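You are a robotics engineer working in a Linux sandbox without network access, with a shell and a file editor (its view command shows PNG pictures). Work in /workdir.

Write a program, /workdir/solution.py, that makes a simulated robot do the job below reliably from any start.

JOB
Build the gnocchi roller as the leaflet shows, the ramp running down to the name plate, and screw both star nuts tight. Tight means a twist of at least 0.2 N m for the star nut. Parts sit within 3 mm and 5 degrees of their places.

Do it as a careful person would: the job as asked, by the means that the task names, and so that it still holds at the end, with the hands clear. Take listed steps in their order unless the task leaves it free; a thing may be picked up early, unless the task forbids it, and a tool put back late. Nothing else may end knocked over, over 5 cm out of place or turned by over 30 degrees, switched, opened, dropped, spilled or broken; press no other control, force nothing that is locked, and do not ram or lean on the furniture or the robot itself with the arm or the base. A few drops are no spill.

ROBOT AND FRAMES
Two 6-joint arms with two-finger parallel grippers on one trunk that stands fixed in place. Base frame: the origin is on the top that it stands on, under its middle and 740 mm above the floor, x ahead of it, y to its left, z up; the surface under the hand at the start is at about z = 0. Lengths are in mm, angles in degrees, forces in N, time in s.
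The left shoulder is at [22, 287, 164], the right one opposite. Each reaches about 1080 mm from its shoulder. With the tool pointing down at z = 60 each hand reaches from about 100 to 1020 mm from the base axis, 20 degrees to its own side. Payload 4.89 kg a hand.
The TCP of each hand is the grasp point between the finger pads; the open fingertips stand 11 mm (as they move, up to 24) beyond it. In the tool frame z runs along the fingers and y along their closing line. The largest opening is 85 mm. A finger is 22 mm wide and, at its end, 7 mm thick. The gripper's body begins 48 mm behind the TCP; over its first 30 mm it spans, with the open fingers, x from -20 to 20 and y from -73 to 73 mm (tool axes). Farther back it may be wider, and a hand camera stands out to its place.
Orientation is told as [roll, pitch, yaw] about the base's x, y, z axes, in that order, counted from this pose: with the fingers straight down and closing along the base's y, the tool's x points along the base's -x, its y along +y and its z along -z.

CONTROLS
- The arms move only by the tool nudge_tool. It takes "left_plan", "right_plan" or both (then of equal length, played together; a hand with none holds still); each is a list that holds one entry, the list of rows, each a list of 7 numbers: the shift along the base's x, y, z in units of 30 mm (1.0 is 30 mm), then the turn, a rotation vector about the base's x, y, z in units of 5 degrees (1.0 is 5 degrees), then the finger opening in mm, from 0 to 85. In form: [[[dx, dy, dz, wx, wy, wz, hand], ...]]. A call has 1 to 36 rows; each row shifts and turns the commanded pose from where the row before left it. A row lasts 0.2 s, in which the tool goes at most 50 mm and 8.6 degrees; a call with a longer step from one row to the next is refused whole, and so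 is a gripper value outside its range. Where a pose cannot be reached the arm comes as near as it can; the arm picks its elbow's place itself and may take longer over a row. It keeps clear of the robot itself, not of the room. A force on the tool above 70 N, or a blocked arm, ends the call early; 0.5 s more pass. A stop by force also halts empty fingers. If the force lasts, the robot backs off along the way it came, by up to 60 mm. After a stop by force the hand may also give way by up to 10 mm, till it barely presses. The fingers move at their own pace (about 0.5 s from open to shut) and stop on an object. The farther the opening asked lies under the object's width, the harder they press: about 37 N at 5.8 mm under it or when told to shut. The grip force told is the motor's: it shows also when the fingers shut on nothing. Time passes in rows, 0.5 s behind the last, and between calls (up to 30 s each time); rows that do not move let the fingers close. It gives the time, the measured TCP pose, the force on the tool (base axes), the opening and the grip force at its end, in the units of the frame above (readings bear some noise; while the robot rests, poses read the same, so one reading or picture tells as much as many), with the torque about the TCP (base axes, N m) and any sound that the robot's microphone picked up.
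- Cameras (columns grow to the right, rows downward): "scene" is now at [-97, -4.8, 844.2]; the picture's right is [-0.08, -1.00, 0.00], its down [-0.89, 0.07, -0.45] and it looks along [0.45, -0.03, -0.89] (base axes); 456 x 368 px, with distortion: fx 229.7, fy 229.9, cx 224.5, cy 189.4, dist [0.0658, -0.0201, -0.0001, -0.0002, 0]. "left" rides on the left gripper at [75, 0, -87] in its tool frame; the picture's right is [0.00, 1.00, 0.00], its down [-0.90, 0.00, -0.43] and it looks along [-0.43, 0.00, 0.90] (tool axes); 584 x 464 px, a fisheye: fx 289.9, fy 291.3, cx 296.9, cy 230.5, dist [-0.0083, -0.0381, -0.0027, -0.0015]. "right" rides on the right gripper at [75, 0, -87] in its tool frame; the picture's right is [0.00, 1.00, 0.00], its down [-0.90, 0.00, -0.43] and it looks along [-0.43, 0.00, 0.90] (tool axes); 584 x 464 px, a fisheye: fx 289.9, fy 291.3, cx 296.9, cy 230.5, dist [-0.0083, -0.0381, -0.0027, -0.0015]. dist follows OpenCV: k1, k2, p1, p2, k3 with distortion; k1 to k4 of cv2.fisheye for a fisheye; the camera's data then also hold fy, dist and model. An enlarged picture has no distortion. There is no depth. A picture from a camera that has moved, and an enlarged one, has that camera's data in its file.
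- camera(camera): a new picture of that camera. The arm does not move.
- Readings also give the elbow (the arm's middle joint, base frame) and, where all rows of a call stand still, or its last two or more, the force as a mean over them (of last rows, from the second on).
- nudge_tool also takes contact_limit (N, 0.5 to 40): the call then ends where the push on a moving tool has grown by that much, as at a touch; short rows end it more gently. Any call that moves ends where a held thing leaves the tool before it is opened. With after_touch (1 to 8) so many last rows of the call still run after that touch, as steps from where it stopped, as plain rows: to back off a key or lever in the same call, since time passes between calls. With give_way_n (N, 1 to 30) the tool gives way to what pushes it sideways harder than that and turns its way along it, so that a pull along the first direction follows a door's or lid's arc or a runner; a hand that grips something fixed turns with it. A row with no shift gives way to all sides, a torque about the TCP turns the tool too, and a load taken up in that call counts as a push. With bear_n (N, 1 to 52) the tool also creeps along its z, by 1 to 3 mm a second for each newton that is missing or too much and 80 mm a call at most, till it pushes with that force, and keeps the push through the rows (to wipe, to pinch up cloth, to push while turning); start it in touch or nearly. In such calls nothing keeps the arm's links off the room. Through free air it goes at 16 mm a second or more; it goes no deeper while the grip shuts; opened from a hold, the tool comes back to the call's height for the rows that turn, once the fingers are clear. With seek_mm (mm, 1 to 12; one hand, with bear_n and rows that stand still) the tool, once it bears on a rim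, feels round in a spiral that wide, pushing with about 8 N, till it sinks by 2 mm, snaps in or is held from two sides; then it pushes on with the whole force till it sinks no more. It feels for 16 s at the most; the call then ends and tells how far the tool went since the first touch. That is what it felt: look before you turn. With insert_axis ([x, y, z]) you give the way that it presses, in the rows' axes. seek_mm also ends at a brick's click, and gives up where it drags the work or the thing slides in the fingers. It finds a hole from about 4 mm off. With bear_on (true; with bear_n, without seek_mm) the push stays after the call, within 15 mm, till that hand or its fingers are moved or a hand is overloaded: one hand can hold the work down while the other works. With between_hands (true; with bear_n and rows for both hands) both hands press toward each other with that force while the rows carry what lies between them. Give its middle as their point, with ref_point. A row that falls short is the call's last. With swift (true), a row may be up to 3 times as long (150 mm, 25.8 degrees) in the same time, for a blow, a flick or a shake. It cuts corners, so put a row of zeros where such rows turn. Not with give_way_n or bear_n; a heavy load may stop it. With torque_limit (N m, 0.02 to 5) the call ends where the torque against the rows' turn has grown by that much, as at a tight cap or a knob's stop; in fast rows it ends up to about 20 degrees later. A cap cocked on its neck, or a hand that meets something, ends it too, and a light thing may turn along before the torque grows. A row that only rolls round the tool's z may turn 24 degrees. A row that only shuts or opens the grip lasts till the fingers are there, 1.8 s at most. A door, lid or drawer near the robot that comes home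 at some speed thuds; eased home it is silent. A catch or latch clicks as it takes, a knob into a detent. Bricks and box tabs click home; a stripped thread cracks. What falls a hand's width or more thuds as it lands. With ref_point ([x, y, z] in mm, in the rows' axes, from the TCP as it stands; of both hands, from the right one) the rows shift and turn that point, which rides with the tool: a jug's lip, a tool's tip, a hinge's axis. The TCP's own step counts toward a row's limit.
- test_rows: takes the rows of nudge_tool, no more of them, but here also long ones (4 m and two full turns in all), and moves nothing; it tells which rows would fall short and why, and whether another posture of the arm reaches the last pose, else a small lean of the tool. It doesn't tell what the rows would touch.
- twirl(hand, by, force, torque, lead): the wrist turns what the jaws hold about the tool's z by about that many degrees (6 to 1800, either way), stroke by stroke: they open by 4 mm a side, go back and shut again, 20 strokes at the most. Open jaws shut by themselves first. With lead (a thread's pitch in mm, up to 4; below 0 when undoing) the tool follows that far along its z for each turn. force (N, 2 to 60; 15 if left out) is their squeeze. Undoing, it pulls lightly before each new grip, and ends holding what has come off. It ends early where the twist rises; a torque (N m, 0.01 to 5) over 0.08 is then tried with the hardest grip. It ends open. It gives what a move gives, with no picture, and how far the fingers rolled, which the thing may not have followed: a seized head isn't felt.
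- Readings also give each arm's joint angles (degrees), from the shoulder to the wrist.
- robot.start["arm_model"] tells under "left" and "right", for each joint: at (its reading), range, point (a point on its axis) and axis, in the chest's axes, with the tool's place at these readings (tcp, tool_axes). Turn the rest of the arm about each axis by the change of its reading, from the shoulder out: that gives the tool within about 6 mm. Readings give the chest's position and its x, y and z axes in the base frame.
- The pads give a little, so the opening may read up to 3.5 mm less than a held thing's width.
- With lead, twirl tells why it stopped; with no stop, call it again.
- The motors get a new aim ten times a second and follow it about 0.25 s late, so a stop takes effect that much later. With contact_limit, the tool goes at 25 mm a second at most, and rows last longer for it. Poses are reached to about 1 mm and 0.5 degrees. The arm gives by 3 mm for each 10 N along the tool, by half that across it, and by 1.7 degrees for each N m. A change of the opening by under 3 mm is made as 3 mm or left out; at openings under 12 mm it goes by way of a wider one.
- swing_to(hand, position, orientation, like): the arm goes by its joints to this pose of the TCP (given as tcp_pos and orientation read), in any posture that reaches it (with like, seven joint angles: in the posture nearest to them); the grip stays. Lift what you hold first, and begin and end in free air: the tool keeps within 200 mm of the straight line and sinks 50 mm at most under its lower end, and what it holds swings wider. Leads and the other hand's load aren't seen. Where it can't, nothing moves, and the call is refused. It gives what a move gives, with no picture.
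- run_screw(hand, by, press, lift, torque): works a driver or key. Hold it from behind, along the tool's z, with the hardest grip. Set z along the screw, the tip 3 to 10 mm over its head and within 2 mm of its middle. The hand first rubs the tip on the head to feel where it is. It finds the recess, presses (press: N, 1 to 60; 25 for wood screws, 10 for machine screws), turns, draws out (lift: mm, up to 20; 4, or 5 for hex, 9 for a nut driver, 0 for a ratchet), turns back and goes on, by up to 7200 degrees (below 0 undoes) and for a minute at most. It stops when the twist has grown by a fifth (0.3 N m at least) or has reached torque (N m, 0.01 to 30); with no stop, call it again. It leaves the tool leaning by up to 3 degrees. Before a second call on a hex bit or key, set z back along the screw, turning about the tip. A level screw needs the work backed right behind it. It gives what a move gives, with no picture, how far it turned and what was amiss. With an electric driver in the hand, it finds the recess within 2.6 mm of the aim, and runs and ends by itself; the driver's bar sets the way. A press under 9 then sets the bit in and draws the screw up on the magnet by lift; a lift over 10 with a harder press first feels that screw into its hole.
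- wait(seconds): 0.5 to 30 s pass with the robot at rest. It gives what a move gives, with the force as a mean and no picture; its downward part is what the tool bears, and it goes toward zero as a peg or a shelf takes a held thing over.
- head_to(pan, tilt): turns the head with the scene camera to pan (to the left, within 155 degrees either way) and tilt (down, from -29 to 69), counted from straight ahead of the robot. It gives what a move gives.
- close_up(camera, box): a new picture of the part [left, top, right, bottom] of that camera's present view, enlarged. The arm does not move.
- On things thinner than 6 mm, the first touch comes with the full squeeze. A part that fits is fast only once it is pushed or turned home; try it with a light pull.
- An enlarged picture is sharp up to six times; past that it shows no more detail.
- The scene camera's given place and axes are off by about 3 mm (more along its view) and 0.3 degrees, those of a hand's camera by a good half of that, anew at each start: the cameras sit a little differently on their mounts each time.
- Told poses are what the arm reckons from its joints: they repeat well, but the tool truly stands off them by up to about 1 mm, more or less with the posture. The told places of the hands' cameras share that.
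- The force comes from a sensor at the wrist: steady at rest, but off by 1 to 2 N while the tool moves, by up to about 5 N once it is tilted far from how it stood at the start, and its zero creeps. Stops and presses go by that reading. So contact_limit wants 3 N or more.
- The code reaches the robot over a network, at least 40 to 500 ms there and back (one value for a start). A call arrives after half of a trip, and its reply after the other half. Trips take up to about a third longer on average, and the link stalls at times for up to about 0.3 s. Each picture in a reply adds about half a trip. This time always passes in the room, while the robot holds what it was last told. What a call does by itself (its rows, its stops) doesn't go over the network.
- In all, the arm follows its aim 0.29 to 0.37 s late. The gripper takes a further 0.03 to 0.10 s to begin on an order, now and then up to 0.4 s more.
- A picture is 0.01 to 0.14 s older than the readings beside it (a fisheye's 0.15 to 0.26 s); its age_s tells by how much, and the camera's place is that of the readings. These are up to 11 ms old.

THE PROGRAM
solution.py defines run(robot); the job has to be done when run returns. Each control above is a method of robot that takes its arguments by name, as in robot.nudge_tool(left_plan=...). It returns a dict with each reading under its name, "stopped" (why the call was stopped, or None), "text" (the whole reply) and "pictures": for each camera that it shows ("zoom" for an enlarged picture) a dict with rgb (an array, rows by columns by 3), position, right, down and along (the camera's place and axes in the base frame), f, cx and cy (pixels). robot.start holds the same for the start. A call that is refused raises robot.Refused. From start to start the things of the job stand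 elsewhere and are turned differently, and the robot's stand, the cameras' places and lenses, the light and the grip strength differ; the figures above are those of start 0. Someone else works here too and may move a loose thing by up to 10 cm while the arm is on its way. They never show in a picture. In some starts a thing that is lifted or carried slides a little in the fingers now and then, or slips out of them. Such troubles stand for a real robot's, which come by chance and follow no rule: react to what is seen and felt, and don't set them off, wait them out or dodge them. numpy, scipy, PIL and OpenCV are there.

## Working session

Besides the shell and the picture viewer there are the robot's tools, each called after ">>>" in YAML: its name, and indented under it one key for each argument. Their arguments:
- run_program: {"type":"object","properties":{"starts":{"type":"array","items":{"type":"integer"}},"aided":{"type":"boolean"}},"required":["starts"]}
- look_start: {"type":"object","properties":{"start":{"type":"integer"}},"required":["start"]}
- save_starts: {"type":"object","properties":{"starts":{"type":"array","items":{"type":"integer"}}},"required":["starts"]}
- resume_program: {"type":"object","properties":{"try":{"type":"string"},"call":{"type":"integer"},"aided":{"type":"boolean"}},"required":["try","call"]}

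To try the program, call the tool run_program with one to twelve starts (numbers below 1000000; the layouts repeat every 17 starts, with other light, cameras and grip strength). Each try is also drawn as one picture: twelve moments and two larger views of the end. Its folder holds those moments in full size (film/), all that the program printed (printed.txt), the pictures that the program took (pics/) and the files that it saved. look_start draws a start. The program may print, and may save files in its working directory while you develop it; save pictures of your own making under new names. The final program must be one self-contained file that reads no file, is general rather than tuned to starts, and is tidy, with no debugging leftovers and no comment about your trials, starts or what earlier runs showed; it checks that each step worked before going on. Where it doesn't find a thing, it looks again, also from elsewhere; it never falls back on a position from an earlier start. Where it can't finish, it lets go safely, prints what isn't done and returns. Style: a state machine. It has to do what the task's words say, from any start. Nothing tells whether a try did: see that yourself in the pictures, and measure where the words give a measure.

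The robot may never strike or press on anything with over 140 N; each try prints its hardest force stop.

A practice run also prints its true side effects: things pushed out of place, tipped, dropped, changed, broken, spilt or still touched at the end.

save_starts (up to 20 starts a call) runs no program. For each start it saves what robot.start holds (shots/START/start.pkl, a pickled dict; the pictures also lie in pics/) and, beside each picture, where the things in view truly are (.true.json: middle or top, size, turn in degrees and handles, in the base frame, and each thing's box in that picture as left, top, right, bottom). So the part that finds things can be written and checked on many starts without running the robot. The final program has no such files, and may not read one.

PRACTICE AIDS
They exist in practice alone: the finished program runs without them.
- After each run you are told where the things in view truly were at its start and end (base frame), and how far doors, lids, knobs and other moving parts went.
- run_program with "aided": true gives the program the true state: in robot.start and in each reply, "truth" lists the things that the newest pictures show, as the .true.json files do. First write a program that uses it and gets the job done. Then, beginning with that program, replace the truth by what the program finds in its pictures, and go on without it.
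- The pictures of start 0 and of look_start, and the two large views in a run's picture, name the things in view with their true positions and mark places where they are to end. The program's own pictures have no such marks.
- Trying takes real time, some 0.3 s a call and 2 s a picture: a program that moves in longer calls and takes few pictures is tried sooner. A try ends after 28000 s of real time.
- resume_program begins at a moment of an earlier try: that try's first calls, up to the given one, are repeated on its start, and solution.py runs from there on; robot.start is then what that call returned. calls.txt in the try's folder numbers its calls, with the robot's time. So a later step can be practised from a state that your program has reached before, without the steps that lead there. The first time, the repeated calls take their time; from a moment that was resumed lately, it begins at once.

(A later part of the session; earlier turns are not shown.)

```bash
cd /workdir && cat src/i_job.py
```

```text
# ---------------------------------------------------------------- the job

SQUEEZE = 10.0
PITCH, TIGHT = 1.25, 0.3
PATIENCE = 15


class State(enum.Enum):
    """Each state is run by the method of Job that it names."""
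    START = "start"
    CALIBRATE = "calibrate"
    SURVEY = "survey"
    FIND = "find"
    CHOOSE = "choose"
    INSPECT = "inspect"
    APPROACH = "approach"
    GRASP = "grasp"
    CARRY = "carry"
    INSERT = "insert"
    SET_DOWN = "set_down"
    SCREW = "screw"
    RELEASE = "release"
    VERIFY = "verify"
    RECOVER = "recover"
    FINISH = "finish"
    GIVE_UP = "give_up"
    DONE = None


class Job:
    def __init__(self, robot):
        self.robot, self.body, self.world = robot, Body(robot), World()
        self.steps = list(STEPS)
        self.calibrated = False
        self.hand = None       # the hand that is at work; the other one is parked
        self.part = None       # the part that it deals with
        self.plan, self.purpose = None, Purpose.MOUNT
        self.seat = None       # the plan's place, as seen from the base
        self.hold = None       # the part's pose in the tool frame, while it is held
        self.gripped = None    # that pose as the grasp, or the last slide, left it
        self.tight = False
        self.setbacks = self.misses = 0

    def run(self):
        state = State.START
        while state is not State.DONE:
            state = state if self.setbacks < PATIENCE else State.GIVE_UP
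            try:
                state = getattr(self, state.value)()
            except (Setback, self.robot.Refused) as reason:
                print(f"Setback in {state.name}: {reason}")
                state, self.setbacks = State.RECOVER, self.setbacks + 1

    @property
    def step(self):
        return self.steps[0]

    # ---- getting about

    def room(self):
        return Room(self.world, self.hand, None if self.hold is None else self.part)

    def go(self, pose):
        stops = self.room().route(self.hand.pose, pose, self.hold)
        if stops is None:
            raise Setback("there is no clear way")
        self.hand.travel(stops)

    def go_to_see(self, point, distance, turned=0.0):
        """Takes the hand's camera over a point, the hand turned by at least so much. Tells whether it could."""
        room = self.room()
        for pose in room.viewpoints(point, distance):
            stops = between(pose, self.hand.pose)[1] >= turned and room.way_to(pose)
            if stops:
                self.hand.travel(stops)
                return True
        return False

    def park(self):
        if self.hand:
            self.hand.travel(self.room().way_back(PARKS[self.hand.name]))
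            self.hand.trail, self.hand = [], None

    def let_go(self, opening):
        """Opens the fingers and draws them back. Returns why they stopped early, or None."""
        hand, self.hold = self.hand, None
        hand.grip(opening)
        back = backed(hand.pose, BACK_OFF)
        return hand.feel(back, 12, step=5) if self.room().arm_gaps(back[None])[0][0] > 0 else None

    def use(self, hand):
        if hand is not self.hand:
            self.park()
            self.hand = hand

    def hands_for(self, point):
        """Both hands, the one that sees a point more easily first."""
        def strain(hand):
            room = Room(self.world, hand)
            return room.strain(np.array(room.viewpoints(point, 250) + [np.eye(4)])).min()
        return sorted(self.body.hands, key=lambda hand: strain(hand) + np.linalg.norm(hand.arm.root - point) / 300)

    def send_to_see(self, point, distance):
        for hand in self.hands_for(point):
            self.use(hand)
            if self.go_to_see(point, distance):
                return True
        return False

    # ---- looking

    def look_round(self, thing, seen):
        """This sighting or, if it leaves doubt, a better one from a wider picture."""
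        if seen.match < SURE:
            found = self.world.find(thing, self.hand.look(thing.corners, 200, tiles=2), ranks=3)
            return found if found.merit > seen.merit + 0.05 else seen
        return seen

    def expect(self, thing, view, least=FOUND):
        seen = self.look_round(thing, self.world.locate(thing, view))
        if seen.merit < least:
            raise Setback(f"the {thing.kind.name} is not where it was")
        thing.put(seen.pose)

    def examine(self, margin):
        """Measures the part and what stands round it with the hand's camera."""
        world, part = self.world, self.part
        view = self.hand.look(part.corners, margin)
        for thing in world.standing(part, world.leaflet, world.mast):
            if thing.hulls.distance(part.corners, 80.0).min() < 60:
                seen = world.track(thing, view)
                if thing in world.parts and seen.seen > 0.6:
                    seen = world.locate(thing, view)
                if seen.edges > 0.55 and seen.seen > (0.1 if thing in world.boards else 0.4):
                    thing.put(seen.pose)
        self.expect(part, view)

    def holding(self):
        return self.hold is not None and self.hand.gap > self.plan.grasp.width - 0.6 * SQUEEZE

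    def measure_hold(self, view):
        """Finds where the part sits in the fingers; it may have slid along them or turned between them."""
        tool, shape, alone = self.hand.pose, self.part.shape, Hulls()
        if not self.holding():
            raise Setback("the part has left the fingers")
        seen = fit(shape, tool @ self.gripped, view, alone, [2, 1, 2, 1, 2, 1], tool)
        if seen.merit < 0.75:
            pivot = apply(self.gripped, self.plan.grasp.point)
            shifts = lattice(17.5, 17.5, 2.5)[:, [0, 2, 1]] @ tool[:3, :3].T
            candidates = []
            for angle in range(-48, 49, 4):
                pose = tool @ shift(*pivot) @ rot_y(angle) @ shift(*-pivot) @ self.gripped
                merits = rate_shifts(shape, pose, shifts, view, alone, 2.5)
                candidates.append((merits.max(), shift(*shifts[merits.argmax()]) @ pose))
            slid = max((fit(shape, pose, view, alone, [4, 1, 4, 1, 4, 1], tool, FINE)
                        for _, pose in sorted(candidates, key=lambda candidate: -candidate[0])[:6]), key=merit)
            if slid.merit > max(FOUND, seen.merit + 0.03 + 0.005 * min(sum(between(slid.pose, seen.pose)), 20)):
                seen, self.gripped = slid, inv(tool) @ slid.pose
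        if seen.merit > 0.35:
            self.hold = inv(tool) @ seen.pose
        self.part.pose = tool @ self.hold

    def sight_seat(self):
        """Measures the held part and the base in one picture. Returns the tool pose that seats the part."""
        world, base = self.world, self.world.base
        view = self.hand.look(np.r_[base.corners, apply(self.hand.pose @ self.hold, self.part.shape.corners)])
        self.measure_hold(view)
        seen = self.look_round(base, world.track(base, view))
        if seen.match < FOUND:
            raise Setback("the base is not where it was")
        base.put(seen.pose)
        place = base.pose @ self.seat
        if self.step.kind is PUSHER:
            expected = base.pose @ next(step.place for step in STEPS if step.kind is HOPPER)
            hopper = fit(HOPPER.shape, expected, view, self.part.hulls, [1, 1, 0.3, 0.2, 0.2, 1.5], reaches=FINE)
            place = hopper.pose @ inv(expected) @ place
        return place @ inv(self.hold)

    def sight_seated(self):
        """Measures the base, and the part as it sits at its place. Tells whether the picture showed it."""
        world, part = self.world, self.part
        view = self.hand.look(np.r_[world.base.corners, part.corners])
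        seen = world.track(world.base, view)
        if seen.match > 0.6:
            world.base.put(seen.pose)
        place = world.base.pose @ self.step.place
        if part.kind is NUT:
            poses = [lifted(place, height) @ rot_z(spin) for height in np.arange(0, 12, 1.5) for spin in leans(30, 12)]
            seen = world.pick_out(part, view, poses, [0.7, 0.7, 2, 1, 1, 15])
        else:
            spin_slack = 1.5 if part.kind.axis is None else 8
            poses = [part.pose] + [place @ rot_x(spin) for spin in self.step.spins]
            seen = world.pick_out(part, view, poses, [1.5, 1.5, 2, spin_slack, spin_slack, 1.5])
        if seen.merit > 0.58:
            part.put(seen.pose)
        return seen.merit > 0.58

    def offset(self, part):
        return part.kind.offset(part.pose, self.world.base.pose @ self.step.place)

    def on_rod(self, part):
        sideways, upward, angle = self.offset(part)
        return part.kind is NUT and sideways < 3 and upward < 10 and angle < 8

    def seated(self, part):
        if part.kind is NUT:
            return self.tight and self.on_rod(part)
        sideways, upward, angle = self.offset(part)
        return sideways < 3 and abs(upward) < 2.2 and angle < 3.5

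    # ---- planning

    def candidates(self):
        """The loose parts that would do for the step; a nut that is on its rod already has no rival."""
        parts = [part for part in self.world.loose() if part.kind is self.step.kind]
        return [part for part in parts if self.on_rod(part)] or parts

    def lost(self):
        return self.world.leaflet.pose is None or self.world.base.pose is None or (
            self.calibrated and not self.candidates())

    def places(self, part, purpose):
        if purpose is Purpose.MOUNT:
            return [Place(part.pose, 0.0)] if self.on_rod(part) else final_places(self.world, self.step)
        return resting_places(self.world, part, part.kind.stands if purpose is Purpose.STAND else part.kind.lays)

    def tasks(self):
        """The parts that may be picked up next, and what for. What lies in the way is put aside first."""
        in_the_way = self.world.in_the_way(self.step) if self.setbacks < PATIENCE // 3 else []
        return (in_the_way, [Purpose.STAND, Purpose.SHIFT]) if in_the_way else (self.candidates(), list(Purpose))

    def best_plan(self, hands):
        """The cheapest plan and its purpose. The more a part has been handled, the less a detour is worth."""
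        parts, purposes = self.tasks()
        best = None, None
        for purpose, part, hand in itertools.product(purposes, parts, hands):
            to_come = purpose.value * (1 + part.handled)
            if not best[0] or best[0].cost > to_come:
                grasps = [grasp for grasp in part.kind.grasps if grasp.final or purpose is not Purpose.MOUNT]
                places = [place._replace(cost=place.cost + to_come) for place in self.places(part, purpose)]
                plan = places and Room(self.world, hand, part).plan(grasps, places)
                if plan and (not best[0] or plan.cost < best[0].cost):
                    best = plan, purpose
        return best

    def plan_onward(self, purposes):
        """Plans anew for the part as it is held now. Tells whether there is a plan."""
        self.part.pose = self.hand.pose @ self.hold
        grasp = self.plan.grasp._replace(pose=inv(self.hold))
        for purpose in purposes:
            places = self.places(self.part, purpose)
            plan = places and self.room().plan([grasp], places, holding=True)
            if plan:
                self.adopt(plan, purpose)
                return True
        return False

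    def adopt(self, plan, purpose):
        self.use(plan.hand)
        self.plan, self.part, self.purpose = plan, plan.part, purpose
        self.seat = inv(self.world.base.pose) @ plan.place

    # ---- the states

    def start(self):
        """Lifts both hands out of the head's view and finds the base and the leaflet."""
        for hand in self.body.hands:
            hand.move(lifted(hand.pose, max(0, 520 - hand.pose[2, 3])))
            hand.travel([PARKS[hand.name]])
            hand.trail.clear()
        self.body.face_table()
        view = self.body.survey()
        self.body.camera.balance(view)
        self.world.leaflet.pose = self.world.base.pose = None
        self.world.find_landmarks(view)
        return State.FIND if self.lost() else State.CALIBRATE

    def calibrate(self):
        """Sights the base from two sides with each hand, then with the head, to learn how the cameras sit."""
        base, others = self.world.base, self.world.hulls(self.world.base)
        for hand in self.body.hands:
            self.use(hand)
            sightings = []
            for turned in (0, 115):
                if self.go_to_see(base.middle, 260, turned):
                    view = hand.look(base.corners, 25)
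                    hand.camera.balance(view)
                    self.expect(base, view, SURE)
                    sightings.append((view, base.pose))
            correction, base.pose = calibrate(sightings, base.shape, levelled(base.pose), others,
                                              (1.2, 1.2, 2, 0.12, 0.12, 0.12), (5, 5, 0.3, 0.1, 0.1, 3))
            if between(correction, np.eye(4))[0] > 8:
                raise Setback("the views of the base do not agree")
            hand.camera.correction = correction
        self.park()
        view = self.body.survey()
        seen = self.world.locate(base, view)
        if seen.merit < FOUND or between(seen.pose, base.pose)[0] > 20:
            raise Setback("the head does not see the base where the hands did")
        self.body.camera.correction, _ = calibrate([(view, seen.pose)], base.shape, base.pose, others,
                                                   (3, 3, 4, 0.3, 0.3, 0.3), (0.4, 0.4, 0.3, 0.1, 0.1, 0.1))
        view.correct(self.body.camera.correction)
        self.calibrated, self.world.leaflet.pose, self.setbacks = True, None, 0
        self.world.take_stock(view)
        return State.FIND if self.lost() else State.CHOOSE

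    def survey(self):
        """Checks from above that all things stand where they did."""
        self.park()
        self.plan = None
        self.world.review(self.body.survey())
        return State.FIND if self.lost() else State.CHOOSE

    def find(self):
        """Looks over the table with the hands' cameras for what the head did not find."""
        for spot in TABLE_MIDDLE + sorted(lattice(200, 450, 200)[::2], key=np.linalg.norm):
            if self.send_to_see(spot, 430):
                view = self.hand.look(spot[None], 400, tiles=2)
                if self.calibrated:
                    self.world.take_stock(view, ranks=3)
                else:
                    self.world.find_landmarks(view)
                if not self.lost():
                    return State.CHOOSE if self.calibrated else State.CALIBRATE
        self.setbacks += PATIENCE // 3
        raise Setback("something that is needed is nowhere to be seen")

    def choose(self):
        """Picks a part, a hand and a grasp. A part that lies badly is first put down in a better way."""
        plan, purpose = self.best_plan([self.hand] if self.hand else self.body.hands)
        if plan and (not self.hand or plan.cost < (self.plan.cost + 3 if self.plan else 5)):
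            self.adopt(plan, purpose)
            return State.APPROACH
        if self.hand:
            self.park()
            return State.CHOOSE
        return State.INSPECT

    def inspect(self):
        """Takes a closer look at a part that there seems to be no way to handle."""
        parts, self.setbacks = self.tasks()[0], self.setbacks + 2
        self.part, self.plan = parts[self.setbacks // 2 % len(parts)], None
        if self.setbacks >= PATIENCE or not self.send_to_see(self.part.middle, 270):
            raise Setback(f"there is no way to handle the {self.part.kind.name}")
        self.examine(60)
        return State.CHOOSE

    def approach(self):
        """Looks at the part from above the things, and again from close by."""
        hand, part, grasp = self.hand, self.part, self.plan.grasp
        hand.opening, planned = self.plan.opening, part.pose
        for high in (True, False):
            hover = backed(part.pose @ grasp.pose, HOVER)
            self.go(self.room().above(hover) if high else hover)
            self.examine(70 if high else 35)
            distance, angle = between(planned, part.pose)
            if distance > 15 or angle > 15:
                self.setbacks += 1
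                return State.CHOOSE
        if self.seated(part):
            return State.VERIFY
        room, pick = Room(self.world, hand, part), part.pose @ grasp.pose
        fingers = room.fingers(pick, grasp.width)
        if not np.isfinite(fingers.cost) or not hand.reaches([pick]):
            self.setbacks += 1
            return State.CHOOSE
        hand.opening = fingers.opening
        return State.GRASP

    def grasp(self):
        hand, grasp = self.hand, self.plan.grasp
        pick = self.part.pose @ grasp.pose
        hand.move(backed(pick, HOVER - 10))
        hand.settle(backed(pick, 40), 0.5)
        stopped = hand.feel(pick, 8, step=4)
        if between(hand.pose, pick)[0] > 3:
            raise Setback(f"the fingers did not get round the part: {stopped}")
        hand.grip(grasp.width - SQUEEZE)
        if abs(hand.gap - grasp.width) > 4:
            raise Setback(f"the fingers shut to {hand.gap:.0f} mm instead of {grasp.width:.0f}")
        hold = inv(hand.pose) @ self.part.pose
        self.hold = self.gripped = shift(y=-apply(hold, grasp.point)[1]) @ hold
        self.part.handled, self.misses = self.part.handled + 1, 0
        return State.SCREW if self.on_rod(self.part) else State.CARRY

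    def carry(self):
        """Lifts the part and takes it over its place."""
        hand = self.hand
        if hand.pose[2, 3] < self.room().above(hand.pose, self.hold)[2, 3] - 25:
            stopped = hand.feel(lifted(hand.pose, 25), 20, step=5)
            if stopped:
                raise Setback(stopped)
        self.go(self.room().above(self.plan.place @ inv(self.hold), self.hold))
        return State.INSERT if self.purpose is Purpose.MOUNT else State.SET_DOWN

    def line_up(self, sight, height):
        """Brings the part to this height over its place, by what sight() measures. Returns the tool's goal."""
        hand = self.hand
        for _ in range(6):
            goal = sight()
            hover = lifted(goal, height)
            distance, angle = between(hand.pose, hover)
            if distance < 2.5 and angle < 1.5:
                return goal
            over = lifted(hover, max(0, hand.pose[2, 3] - hover[2, 3]))
            distance, angle = between(hand.pose, over)
            if distance > 15 or angle > 10:
                self.go(self.room().above(goal, self.hold))
                continue
            room = self.room()
            if not np.isfinite(room.fingers(goal, self.plan.grasp.width).cost + room.strain(goal[None])[0]):
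                raise Setback("the hand would not fit at the place with the part held so")
            hand.settle(over, 0.7)
            stopped = hand.feel(hover, 10, step=5)
            if stopped:
                raise Setback(stopped)
        raise Setback("the part does not come to rest over its place")

    def insert(self):
        """Lowers the part into its place, by feel."""
        hand, kind = self.hand, self.part.kind
        goal = self.line_up(self.sight_seat, kind.entry + 10)
        hand.settle(lifted(goal, kind.entry + 3), 0.3)
        hand.feel(lifted(goal, -3), 8)
        short = hand.pose[2, 3] - goal[2, 3]
        if not self.holding():
            raise Setback("the part has left the fingers")
        if kind is NUT and 2 < short < 9:
            return State.SCREW
        if kind is not NUT and (short < 2.5 or short < kind.entry / 3 and self.misses):
            return State.RELEASE
        raise Setback(f"the part stopped {short:.1f} mm above its place")

    def set_down(self):
        """Stands the part on a board, to take it anew."""
        def sight():
            self.measure_hold(self.hand.look(apply(self.hand.pose @ self.hold, self.part.shape.corners), 20))
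            return self.plan.place @ inv(self.hold)

        goal = self.line_up(sight, 12)
        self.hand.feel(lifted(goal, -6), 4, step=1.5)
        if not self.holding():
            raise Setback("the part has left the fingers")
        if self.hand.pose[2, 3] > goal[2, 3] + 7 and not self.misses:
            raise Setback("something is in the way under the part")
        return State.RELEASE

    def screw(self):
        """Twirls the nut down its rod till the twist says that it is tight."""
        hand, nut = self.hand, self.part
        nut.pose, self.hold, self.tight = hand.pose @ self.hold, None, False
        for _ in range(8):
            reply = self.body.call("twirl", hand=hand.name, by=1080, force=15, torque=TIGHT, lead=PITCH)
            hand.opening = hand.gap
            if not self.sight_seated() or not self.on_rod(nut):
                raise Setback("the nut is not on its rod")
            if "torque asked" in (reply["stopped"] or "") and self.offset(nut)[1] < 2.2:
                self.tight = True
                return State.RELEASE
            place = lifted(self.world.base.pose @ self.step.place, max(0, self.offset(nut)[1]))
            upright = aligning(hand.pose[:3, 2], -UP) @ shift(*-hand.pose[:3, 3]) @ hand.pose
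            hand.settle(shift(*apply(place, self.plan.grasp.pose[2, 3] * UP)) @ upright, 0.7)
        raise Setback("the nut does not get tight")

    def release(self):
        hand = self.hand
        if self.hold is not None:
            self.part.pose = hand.pose @ self.hold
        fingers = Room(self.world, hand, self.part).fingers(hand.pose, self.plan.grasp.width)
        stopped = self.let_go(fingers.opening or self.plan.release)
        if stopped:
            raise Setback(stopped)
        return State.VERIFY

    def verify(self):
        """Checks that the part stands as it was put."""
        part, self.plan = self.part, None
        if self.purpose is not Purpose.MOUNT:
            self.examine(40)
            self.setbacks += 1
            return State.CHOOSE
        for attempt in range(3):
            if attempt and not self.go_to_see(part.middle, 230, turned=55):
                break
            if self.sight_seated() and self.seated(part):
                print(f"The {self.step.name} is in place.")
                self.world.mount(part)
                self.steps.pop(0)
                self.setbacks, self.tight = 0, False
                for hand in self.body.hands:
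                    hand.shunned.clear()
                return State.SURVEY if self.steps else State.FINISH
        self.examine(60)
        print(f"The {self.step.name} does not sit right.")
        self.setbacks += 1
        return State.CHOOSE

    def recover(self):
        """Goes on with the part if it is still held, and else draws the hand back for a new survey."""
        hand = self.hand
        if hand:
            hand.shunned.append(hand.pose)
        if self.holding():
            self.misses += 1
            hand.feel(self.room().above(hand.pose, self.hold), 25, step=5)
            if self.plan_onward(list(Purpose)[self.purpose is not Purpose.MOUNT or self.misses > 3:]):
                return State.CARRY
            raise Setback("there is no place for the part that is held")
        dropped = self.hold is not None
        if dropped:
            self.part.pose, self.hold = hand.pose @ self.hold, None
        if hand and hand.pose[2, 3] < self.room().above(hand.pose, headroom=10)[2, 3]:
            self.let_go(max(self.plan.opening if self.plan else 0, hand.gap + 5))
        if dropped and self.purpose is Purpose.MOUNT and self.offset(self.part)[0] < 10:
            self.part.pose = self.world.base.pose @ self.seat
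            return State.VERIFY
        return State.SURVEY if self.calibrated else State.START

    def finish(self):
        self.park()
        print("The gnocchi roller is built.")
        return State.DONE

    def give_up(self):
        """Puts down what is held, parks the hands and tells what is left."""
        print("Not done: " + ", ".join(step.name for step in self.steps))
        try:
            if self.holding():
                if self.plan_onward([Purpose.STAND, Purpose.SHIFT]):
                    self.go(self.room().above(self.plan.place @ inv(self.hold), self.hold))
                self.hand.feel(lifted(self.hand.pose, -self.hand.pose[2, 3]), 5, step=4)
            if self.hand:
                self.let_go(self.hand.gap + 14)
            self.park()
        except (Setback, self.robot.Refused) as reason:
            print(f"The hand could not be parked: {reason}")
        return State.DONE


def run(robot):
    Job(robot).run()
```

```bash
cd /workdir && cat src/e_hand.py src/f_kinds.py src/c_arm.py
```

```text
# ---------------------------------------------------------------- moving and looking

ROW_STEP, ROW_ANGLE = 35.0, 7.0
PARKS = {"left": shift(330, 270, 620) @ DOWNWARD, "right": shift(330, -270, 620) @ DOWNWARD}


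class Setback(Exception):
    """Something did not go as meant."""


def rows_through(poses, opening):
    return [[*map(float, np.r_[(b[:3, 3] - a[:3, 3]) / 30, rotvec(b @ inv(a)) / 5]), float(opening)]
            for a, b in zip(poses, poses[1:])]


class Hand:
    """One arm with its gripper and its camera."""

    def __init__(self, body, name):
        self.body, self.name, self.opening = body, name, WIDEST
        start = body.robot.start
        self.arm = Arm(start["arm_model"][name], np.array(start["chest position"]))
        self.read(start)
        self.camera = Camera(body.robot, name)
        self.mount = inv(self.pose) @ camera_pose(self.camera.lens)
        self.trail = []      # the way that it has come through free air since it was parked
        self.shunned = []    # poses at which something has gone wrong in the present step

    def read(self, reply):
        self.pose = shift(*reply[self.name + "_tcp_pos"])
        self.pose[:3, :3] = Rotation.from_euler("xyz", reply[self.name + "_orientation"], degrees=True).as_matrix()
        self.pose = self.pose @ DOWNWARD
        self.gap = reply[self.name + "_finger_gap"]

    @property
    def shape(self):
        return gripper_shape(int(np.clip(round(self.gap), 0, WIDEST)))

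    def sweep(self, stops, step=ROW_STEP, step_angle=ROW_ANGLE):
        return np.array([pose for a, b in zip(stops, stops[1:]) for pose in self.arm.sweep(a, b, step, step_angle)[1:]])

    def follow(self, poses, **options):
        """Takes the tool through these poses, one to a row, and lets it come to rest.
        Returns why it stopped early, or None."""
        for first in range(0, len(poses), 32):
            piece = [*straight(self.pose, poses[first], 45, 8), *poses[first + 1:first + 32]]
            rows = rows_through(piece + piece[-1:] * 2, self.opening)
            stopped = self.body.call("nudge_tool", **{self.name + "_plan": [rows]}, **options)["stopped"]
            distance, angle = between(self.pose, piece[-1])
            if stopped or distance > 8 or angle > 3:
                return stopped or "the arm fell short"
        return None

    def move(self, target, step=ROW_STEP, **options):
        """A straight move that has to arrive."""
        stopped = self.follow(straight(self.pose, target, step, ROW_ANGLE)[1:], **options)
        if stopped:
            raise Setback(stopped)

    def feel(self, target, force, step=2.5):
        """A slow straight move that ends at a touch. Returns why it stopped early, or None."""
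        return self.follow(straight(self.pose, target, step, ROW_ANGLE)[1:], contact_limit=force)

    def travel(self, stops):
        """A move through free air, by way of these poses."""
        poses = [self.pose, *self.sweep([self.pose, *stops])]
        stopped = self.follow(poses[1:])
        self.trail += poses[:np.argmin([sum(between(pose, self.pose)) for pose in poses])] + [self.pose]
        if stopped:
            raise Setback(stopped)

    def reaches(self, stops):
        """Whether the robot itself says that the hand can go by way of these poses."""
        rows = rows_through([self.pose, *self.sweep([self.pose, *stops], 200, 45)], 60)
        try:
            reply = self.body.robot.test_rows(**{self.name + "_plan": [rows]})
        except self.body.robot.Refused:
            return False
        return "short" not in reply["text"]

    def grip(self, opening):
        self.opening = float(np.clip(opening, 0, WIDEST))
        self.follow([self.pose])

    def settle(self, target, within):
        """Closes in on a pose till the measured pose agrees with it."""
        for _ in range(4):
            if max(between(self.pose, target)) > within:
                self.move(target, step=10)

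    def look(self, points, margin=10.0, tiles=1):
        """An enlarged view of the region of these points, made of tiles x tiles pictures."""
        eye = self.pose @ self.mount
        pixels, lens = self.camera.pixels(eye, points), self.camera.lens
        scale = lens["f"] / np.linalg.norm(points - eye[:3, 3], axis=1).mean()
        half = np.clip(np.ptp(pixels, axis=0).max() / 2 + margin * scale, 50, 170)
        centre = np.array([lens["cx"], lens["cy"]])
        middle = ((pixels.min(0) + pixels.max(0)) / 2).clip(centre - 215 + half, centre + 215 - half)
        size = min(half, 1.15 * half / tiles)
        middles = middle + list(itertools.product(np.linspace(size - half, half - size, tiles), repeat=2))
        view = self.camera.zoom(np.c_[middles - size, middles + size])
        view.mask([apply(self.pose, solid.corners) for solid in self.shape.in_view.solids], 1.5)
        return view


class Body:
    """The robot: its two hands and its head."""

    def __init__(self, robot):
        self.robot = robot
        self.hands = [Hand(self, name) for name in HANDS]
        self.camera = Camera(robot, "scene")
        self.eye = None

    def call(self, control, **arguments):
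        reply = getattr(self.robot, control)(**arguments)
        for hand in self.hands:
            hand.read(reply)
        return reply

    def face_table(self):
        self.call("head_to", pan=0, tilt=62)
        self.eye = camera_pose(self.robot.camera(camera="scene")["pictures"]["scene"])

    def survey(self):
        """The head's view of the table."""
        tile = level(rectangle(158, 200), 0)
        tiles = [self.camera.pixels(self.eye, tile + [x, y, 0]) for x in (370, 85, 655) for y in (0, -370, 370)]
        view = self.camera.zoom([np.r_[corners.min(0), corners.max(0)] for corners in tiles])
        for hand in self.hands:
            view.mask([apply(hand.pose, solid.corners) for solid in hand.shape.in_view.solids], 8)
            view.mask([np.r_[a + radius * BALL, b + radius * BALL]
                       for a, b, radius in hand.arm.posture(hand.pose[None])[2]], 10)
        view.mask([solid.corners for solid in MAST.shape.hulls.solids], 8)
        return view


# ---------------------------------------------------------------- how things lie, are held and are set in

Grasp = collections.namedtuple("Grasp", "pose point width cost final")


def grasps(point, closing, approach, width, depth, leans, cost=0.0, final=True):
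    """Tool poses that pinch a point along `closing`, with the fingertips `depth` beyond it. The tool comes
    along `approach`, leant about the closing line. Only final grasps are used to set the part in."""
    found = []
    for lean, side in itertools.product(leans, (1, -1)):
        pose = np.eye(4)
        pose[:3, 1] = side * unit(closing)
        pose[:3, 2] = apply(turn(unit(closing) * lean), unit(approach))
        pose[:3, 0] = np.cross(pose[:3, 1], pose[:3, 2])
        pose[:3, 3] = point + pose[:3, 2] * (depth - fingertip(width))
        found.append(Grasp(pose, np.array(point, float), width, cost, final))
    return found


def leans(most, step=15):
    return range(-most, most + 1, step)


def both_ways(*angles):
    return [sign * angle for angle in angles for sign in (1, -1)]


def round_grasps(point, width, depth, angles, step=6, **options):
    """Grasps from all sides of an upright round piece."""
    return [grasp for angle in range(0, 180, step) for grasp in grasps(
        point, rot_z(angle)[:3, 0], -UP, width, depth, angles, **options)]


def barrel_grasps(x, step, angles, depths):
    """Grasps from all sides of a roller; deep ones at right angles to its axle are the best."""
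    return [grasp for spin, lean, depth in itertools.product(range(0, 360, step), angles, depths) for grasp in grasps(
        (x, 0, 0), rot_x(spin)[:3, 1], rot_x(spin)[:3, 2], 35.4, depth, [lean], abs(lean) / 15 + (8 - depth) / 2)]


@dataclass(eq=False)
class Kind:
    """A sort of thing."""
    name: str
    shape: Shape
    colour: str
    rests: tuple = ([np.eye(4)],)       # the ways it can lie, in ranks from the commonest on
    stands: tuple = (np.eye(4),)        # the ways to put it down from which it can be set in
    lays: tuple = ()                    # ways to put it down that lead toward those
    likenesses: tuple = (np.eye(4),)    # the turns that leave it looking the same
    grasps: tuple = ()
    entry: float = 0.0                  # how far it is lowered into its place
    sink: float = 0.0                   # how far its pegs go into holes when it is upright
    axis: np.ndarray = None             # the axis that it may turn about in its place
    seats: tuple = ()                   # a board's holders for parts

    def __post_init__(self):
        self.key = self.shape.skin_points[self.shape.skin_colours == self.colour].mean(0)
        self.spread = 6 + 0.3 * self.shape.radius

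    def rests_to(self, rank):
        return list(itertools.chain(*self.rests[:rank]))

    def tumbles(self):
        """Tilts of all sorts, as a part may have after a fall."""
        spacing = np.clip(1000 / self.shape.radius, 14, 20)
        ups = []
        for tilt in np.arange(spacing, 180, spacing):
            for bearing in np.linspace(0, 360, int(360 * np.sin(np.radians(tilt)) / spacing) + 1, endpoint=False):
                up = (rot_z(bearing) @ rot_x(tilt))[:3, 2]
                if not ups or max(np.max(ups @ like[:3, :3] @ up) for like in self.likenesses) < np.cos(
                        np.radians(0.7 * spacing)):
                    ups.append(up)
        return [aligning(up, UP) for up in ups]

    def apart(self, a, b):
        """How far two poses are apart, as the largest shift of a corner."""
        corners = self.shape.corners
        return min(np.linalg.norm(apply(a @ like, corners) - apply(b, corners), axis=1).max()
                   for like in self.likenesses)

    def nearest(self, pose, other):
        """Of the poses that look like this one, the nearest to another."""
        return pose @ max(self.likenesses, key=lambda like: np.sum((pose @ like)[:3, :3] * other[:3, :3]))

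    def offset(self, pose, place):
        """How a pose is off a place: sideways, upward, and by what angle."""
        error = inv(place) @ self.nearest(pose, place)
        angle = np.linalg.norm(rotvec(error))
        if self.axis is not None:
            angle = angle_between(error[:3, :3] @ self.axis, self.axis)
        return np.hypot(*error[:2, 3]), error[2, 3], angle


X, Y = np.eye(3)[:2]
HALF_TURNS = [np.eye(4), rot_z(180)]
BASE = Kind("base", base_shape(), "teal")
LEAFLET = Kind("leaflet", leaflet_shape(), "paper")
MAST = Kind("mast", mast_shape(), "black")
RAMP = Kind("ramp", ramp_shape(), "wood", entry=12, sink=12,
            rests=[[np.eye(4), rot_y(27), rot_y(-27)], [rot_y(90), rot_y(-90)], [rot_x(163.4), rot_x(-90)]],
            stands=[rot_y(angle) for angle in both_ways(27, 45)], lays=[rot_x(-90)],
            grasps=grasps((0, 6, 15), X, -UP, 54, 6, leans(45))
            + grasps((0, 12, 19), X, -UP, 54, 4, leans(45), cost=1)
            + grasps((0, 6, 15), X, UP, 54, 6, leans(120), final=False)
            + grasps((17, 47, 18), UP, -X, 36, 3, leans(30), final=False)
            + grasps((-17, 47, 18), UP, X, 36, 3, leans(30), final=False))
FRAME = Kind("side frame", frame_shape(), "cream", likenesses=HALF_TURNS, entry=101,
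             rests=[[np.eye(4)], [rot_y(90)], [rot_x(94.7), rot_x(180)]], lays=[rot_y(90), rot_x(94.7)],
             grasps=grasps((0, 0, 65), X, -UP, 16, 12, leans(45))
             + grasps((0, 0, 72), Y, -UP, 78.2, -2, both_ways(35, 45, 55), cost=3)
             + grasps((0, 0, 40), X, UP, 16, 8, leans(135), final=False))
PLAIN_ROLLER = Kind("plain roller", roller_shape(crank=False), "wood", entry=38, axis=X,
                    grasps=barrel_grasps(0, 10, leans(36, 18), [8]),
                    likenesses=[half @ rot_x(angle) for half in HALF_TURNS for angle in range(0, 360, 10)])
CRANK_DOWN = [rot_x(-78), rot_x(78)]
CRANK_ROLLER = Kind("crank roller", roller_shape(crank=True), "wood", entry=38, axis=X,
                    grasps=barrel_grasps(12, 5, leans(18, 9), [8, 5]), rests=[CRANK_DOWN], stands=CRANK_DOWN)
HOPPER = Kind("hopper", hopper_shape(), "teal", likenesses=HALF_TURNS, entry=16,
              rests=[[np.eye(4)], [rot_x(108)], [rot_x(180)]], lays=[rot_x(108), rot_x(-108)],
              grasps=grasps((0, 0, 20), Y, -UP, 36.8, 9, leans(45))
              + grasps((0, 0, 24), X, -UP, 50.8, 4, leans(60), cost=2, final=False)
              + grasps((43, 0, 2.5), X, UP, 41.9, 4, leans(45), cost=2, final=False))
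NUT = Kind("star nut", nut_shape(), "black", entry=11, axis=UP,
           likenesses=[rot_z(angle) for angle in range(0, 360, 60)],
           rests=[[np.eye(4)], [rot_x(angle) for angle in (79, 90, 104, 118)], [rot_x(180)]],
           lays=[rot_x(79) @ rot_z(angle) for angle in (0, 30)],
           grasps=round_grasps((0, 0, 35), 26.2, 3.5, [0], step=15)
           + round_grasps((0, 0, 35), 26.2, 3, both_ways(20, 35, 45, 53, 60), final=False)
           + round_grasps((0, 0, 13), 15, 2.5, both_ways(90, 105, 120, 135), final=False))
PUSHER = Kind("dough pusher", pusher_shape(), "brown", likenesses=HALF_TURNS, entry=29,
              rests=[[np.eye(4)], [rot_x(77), rot_y(77), rot_x(109), rot_y(123)], [rot_x(180)]],
              lays=[rot_x(77), rot_x(-77), rot_y(77), rot_y(-77)],
              grasps=round_grasps((0, 0, 52), 24, 7, leans(60))
              + grasps((0, 0, 14), X, -UP, 42, 3, both_ways(90, 105, 120, 135), cost=1, final=False)
              + grasps((0, 0, 14), Y, -UP, 28, 3, both_ways(90, 105, 120, 135), cost=1, final=False))
PEGS = (-75, 70), (-5, 70)
FRAME_BOARD = Kind("side frame board", board_shape(PEGS), "board", likenesses=HALF_TURNS,
                   seats=[(RAMP, shift(70, 60, BOARD_TOP) @ rot_z(180))]
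                   + [(FRAME, shift(*peg, BOARD_TOP)) for peg in PEGS])
ROLLER_BOARD = Kind("roller board", board_shape(), "board", likenesses=HALF_TURNS,
                    seats=[(CRANK_ROLLER, shift(5, -20, 34) @ rot_z(90) @ rot_x(-78)),
                           (PLAIN_ROLLER, shift(-70, 40, 34) @ rot_z(90))])

Step = collections.namedtuple("Step", "name kind place spins", defaults=[(0,)])

# The leaflet's steps, with each part's place on the base. The crank is on the right, seen from the name plate,
# and may stand at any of its spins.
STEPS = [
    Step("ramp", RAMP, shift(0, -20, BASE_TOP)),
    Step("first side frame", FRAME, shift(-ROD_X, ROD_Y, BASE_TOP)),
    Step("second side frame", FRAME, shift(ROD_X, ROD_Y, BASE_TOP)),
    Step("plain roller", PLAIN_ROLLER, shift(0, ROD_Y + SLOT_Y, 85)),
    Step("crank roller", CRANK_ROLLER, shift(0, ROD_Y - SLOT_Y, 85), leans(70, 10)),
    Step("hopper", HOPPER, shift(0, ROD_Y, 105)),
    Step("first star nut", NUT, shift(-ROD_X, ROD_Y, 110)),
    Step("second star nut", NUT, shift(ROD_X, ROD_Y, 110)),
    Step("dough pusher", PUSHER, shift(0, ROD_Y, 110)),
]


# ---------------------------------------------------------------- the robot's own shape

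HANDS = ("left", "right")
DOWNWARD = rot_y(180)
WIDEST = 85.0
CAMERA_PLACE = np.array([75.0, 0.0, -87.0])
CAMERA_TILT = 25.5
BALL = unit([way for way in itertools.product((-1, 0, 1), repeat=3) if any(way)])


def knuckle(gap):
    """Angle of a finger's inner link, and y and z of its far joint in the tool frame."""
    y = gap / 2 + 7.2
    angle = np.arcsin((y - 12.7) / 57.15)
    return angle, y, 57.15 * np.cos(angle) - 76.5


def fingertip(gap):
    """How far the fingertips stand beyond the TCP."""
    return knuckle(gap)[2] + 43.9


def link_outline(a, b, radius):
    points = np.r_[circle(radius, 8) + a, circle(radius, 8) + b]
    return points[ConvexHull(points).vertices]


@functools.cache
def gripper_shape(gap):
    """The gripper in the tool frame, at an opening in whole mm."""
    shape = Shape()
    angle, y, z = knuckle(gap)
    swing = np.radians(34.8) - angle
    upper, lower = (30.6 + 31.5 * np.cos(swing), -83 + 31.5 * np.sin(swing)), (y + 16.5, z - 6)
    for place in (SIDEWAYS, rot_z(180) @ SIDEWAYS):
        shape.prism(rectangle(3.5, 18.75) + [gap / 2 + 3.5, z + 25.15], -11, 11, "black", place)
        shape.prism(rectangle(3, 18.5) + [gap / 2 + 10, z + 19], -8.5, 8.5, "black", place)
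        for a, b, half in (((y, z), lower, 15), ((12.7, -76.5), (y, z), 19.5), (upper, lower, 15),
                           ((30.6, -83), upper, 7)):
            shape.prism(link_outline(a, b, 6.6), -half, half, "black", place)
    shape.prism(np.array([(-37, -103), (37, -103), (41, -78), (17, -48), (-17, -48), (-41, -78.0)]),
                -19, 19, "black", SIDEWAYS)
    shape.prism(circle(38, 12), -160, -95, "black")
    shape.prism(rectangle(13, 16) + [-43, 0], -120, -82, "black")
    shape.in_view = Hulls(shape.hulls.solids)
    shape.prism(rectangle(13, 13), -26, 0, "black", shift(*CAMERA_PLACE) @ rot_y(-CAMERA_TILT))
    shape.prism(rectangle(22, 6) + [-32, 0], -18, -6, "black", shift(*CAMERA_PLACE) @ rot_y(-CAMERA_TILT))
    shape.finish(spacing=5.0, skin_spacing=7.0)
    return shape


def straight(start, end, step, step_angle, long_way=False):
    """Tool poses along a straight move, both ends included."""
    swing = rotvec(aligning(start[:3, 2], end[:3, 2]))
    spin = rotvec(inv(turn(swing) @ start) @ end)[2]
    spin -= 360 * np.sign(spin) * long_way
    count = int(max(np.linalg.norm(end[:3, 3] - start[:3, 3]) / step,
                    np.hypot(np.linalg.norm(swing), spin) / step_angle)) + 1
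    shares = np.linspace(0, 1, count + 1)[:, None]
    poses = np.tile(np.eye(4), (count + 1, 1, 1))
    poses[:, :3, :3] = (Rotation.from_rotvec(shares * swing, degrees=True).as_matrix() @ start[:3, :3]
                        @ Rotation.from_rotvec(shares * UP * spin, degrees=True).as_matrix())
    poses[:, :3, 3] = start[:3, 3] + shares * (end[:3, 3] - start[:3, 3])
    return poses


class Arm:
    """Where an arm's links lie for a pose of its tool, in the posture that the arm starts in."""

    wrist, hand = 100.0, 242.0

    def __init__(self, model, chest):
        points = np.array(model["point"]) + chest
        across = np.array(model["axis"][1])
        self.root = points[0]
        self.upper, self.fore = (np.linalg.norm(np.cross(points[b] - points[a], across)) for a, b in ((1, 3), (3, 4)))
        self.offset = (points[6] - points[0]) @ across
        self.ranges = np.array(model["range"])

    def posture(self, poses):
        """For each tool pose: whether it is in reach, the wrist's roll, and the links as (from, to, radius)."""
        along = poses[:, :3, 2]
        centre = poses[:, :3, 3] - self.hand * along
        out = centre - self.root
        flat = np.hypot(out[:, 0], out[:, 1])
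        bearing = np.arctan2(out[:, 1], out[:, 0]) - np.arcsin(np.clip(self.offset / flat, -1, 1))
        ahead = np.c_[np.cos(bearing), np.sin(bearing), 0 * bearing]
        across = np.cross(UP, ahead)
        stub = unit(np.cross(along, across))
        wrist = centre - self.wrist * stub
        x, z = np.einsum("ij,ij->i", wrist - self.root, ahead), wrist[:, 2] - self.root[2]
        span = np.hypot(x, z)
        bend = np.arccos(np.clip((span ** 2 - self.upper ** 2 - self.fore ** 2) / (2 * self.upper * self.fore), -1, 1))
        lean = np.arctan2(x, z) - np.arctan2(self.fore * np.sin(bend), self.upper + self.fore * np.cos(bend))
        pitch = np.degrees(lean + bend - np.arctan2(-stub[:, 2], np.einsum("ij,ij->i", stub, ahead)))
        roll = np.degrees(np.arctan2(np.einsum("ij,ij->i", poses[:, :3, 0], np.cross(along, stub)),
                                     -np.einsum("ij,ij->i", poses[:, :3, 0], stub)))
        fine = (flat > abs(self.offset) + 40) & (np.abs(np.einsum("ij,ij->i", along, across)) < 0.93)
        lean_angle, bend_angle = np.degrees([lean, bend])
        for joint, angle, spare in ((1, lean_angle, 20), (3, bend_angle, 12), (4, pitch, 10), (6, roll, 12)):
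            fine &= (angle > self.ranges[joint, 0] + spare) & (angle < self.ranges[joint, 1] - spare)
        side = np.sign(self.offset) * across
        root = np.tile(self.root, (len(poses), 1))
        elbow = root + self.upper * (np.sin(lean)[:, None] * ahead + np.cos(lean)[:, None] * UP)
        links = [(root + 38 * side, root + 158 * side, 60), (root + 138 * side, elbow + 138 * side, 50),
                 (elbow + 27 * side, elbow + 147 * side, 56), (elbow + 7 * side, wrist - 127 * side, 40),
                 (wrist - 147 * side, wrist, 42), (wrist - 10 * stub, centre, 42),
                 (centre - 20 * along, centre + 70 * along, 42)]
        return fine, roll, links

    def balls(self, poses):
        """Reach, roll, and the links as rows of balls: centres (pose, ball, 3) and radii."""
        fine, roll, links = self.posture(poses)
        centres, radii = [], []
        for a, b, radius in links:
            count = int(np.linalg.norm(b[0] - a[0]) / 25) + 2
            centres.append(a[:, None] + np.linspace(0, 1, count)[:, None] * (b - a)[:, None])
            radii += [radius] * count
        return fine, roll, np.concatenate(centres, 1), np.array(radii, float)

    def sweep(self, start, end, step, step_angle):
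        """Tool poses along a straight move, rolling the way round that the wrist allows."""
        poses = straight(start, end, step, step_angle)
        if np.abs(np.diff(self.posture(poses)[1])).max() > 180:
            return straight(start, end, step, step_angle, long_way=True)
        return poses
```

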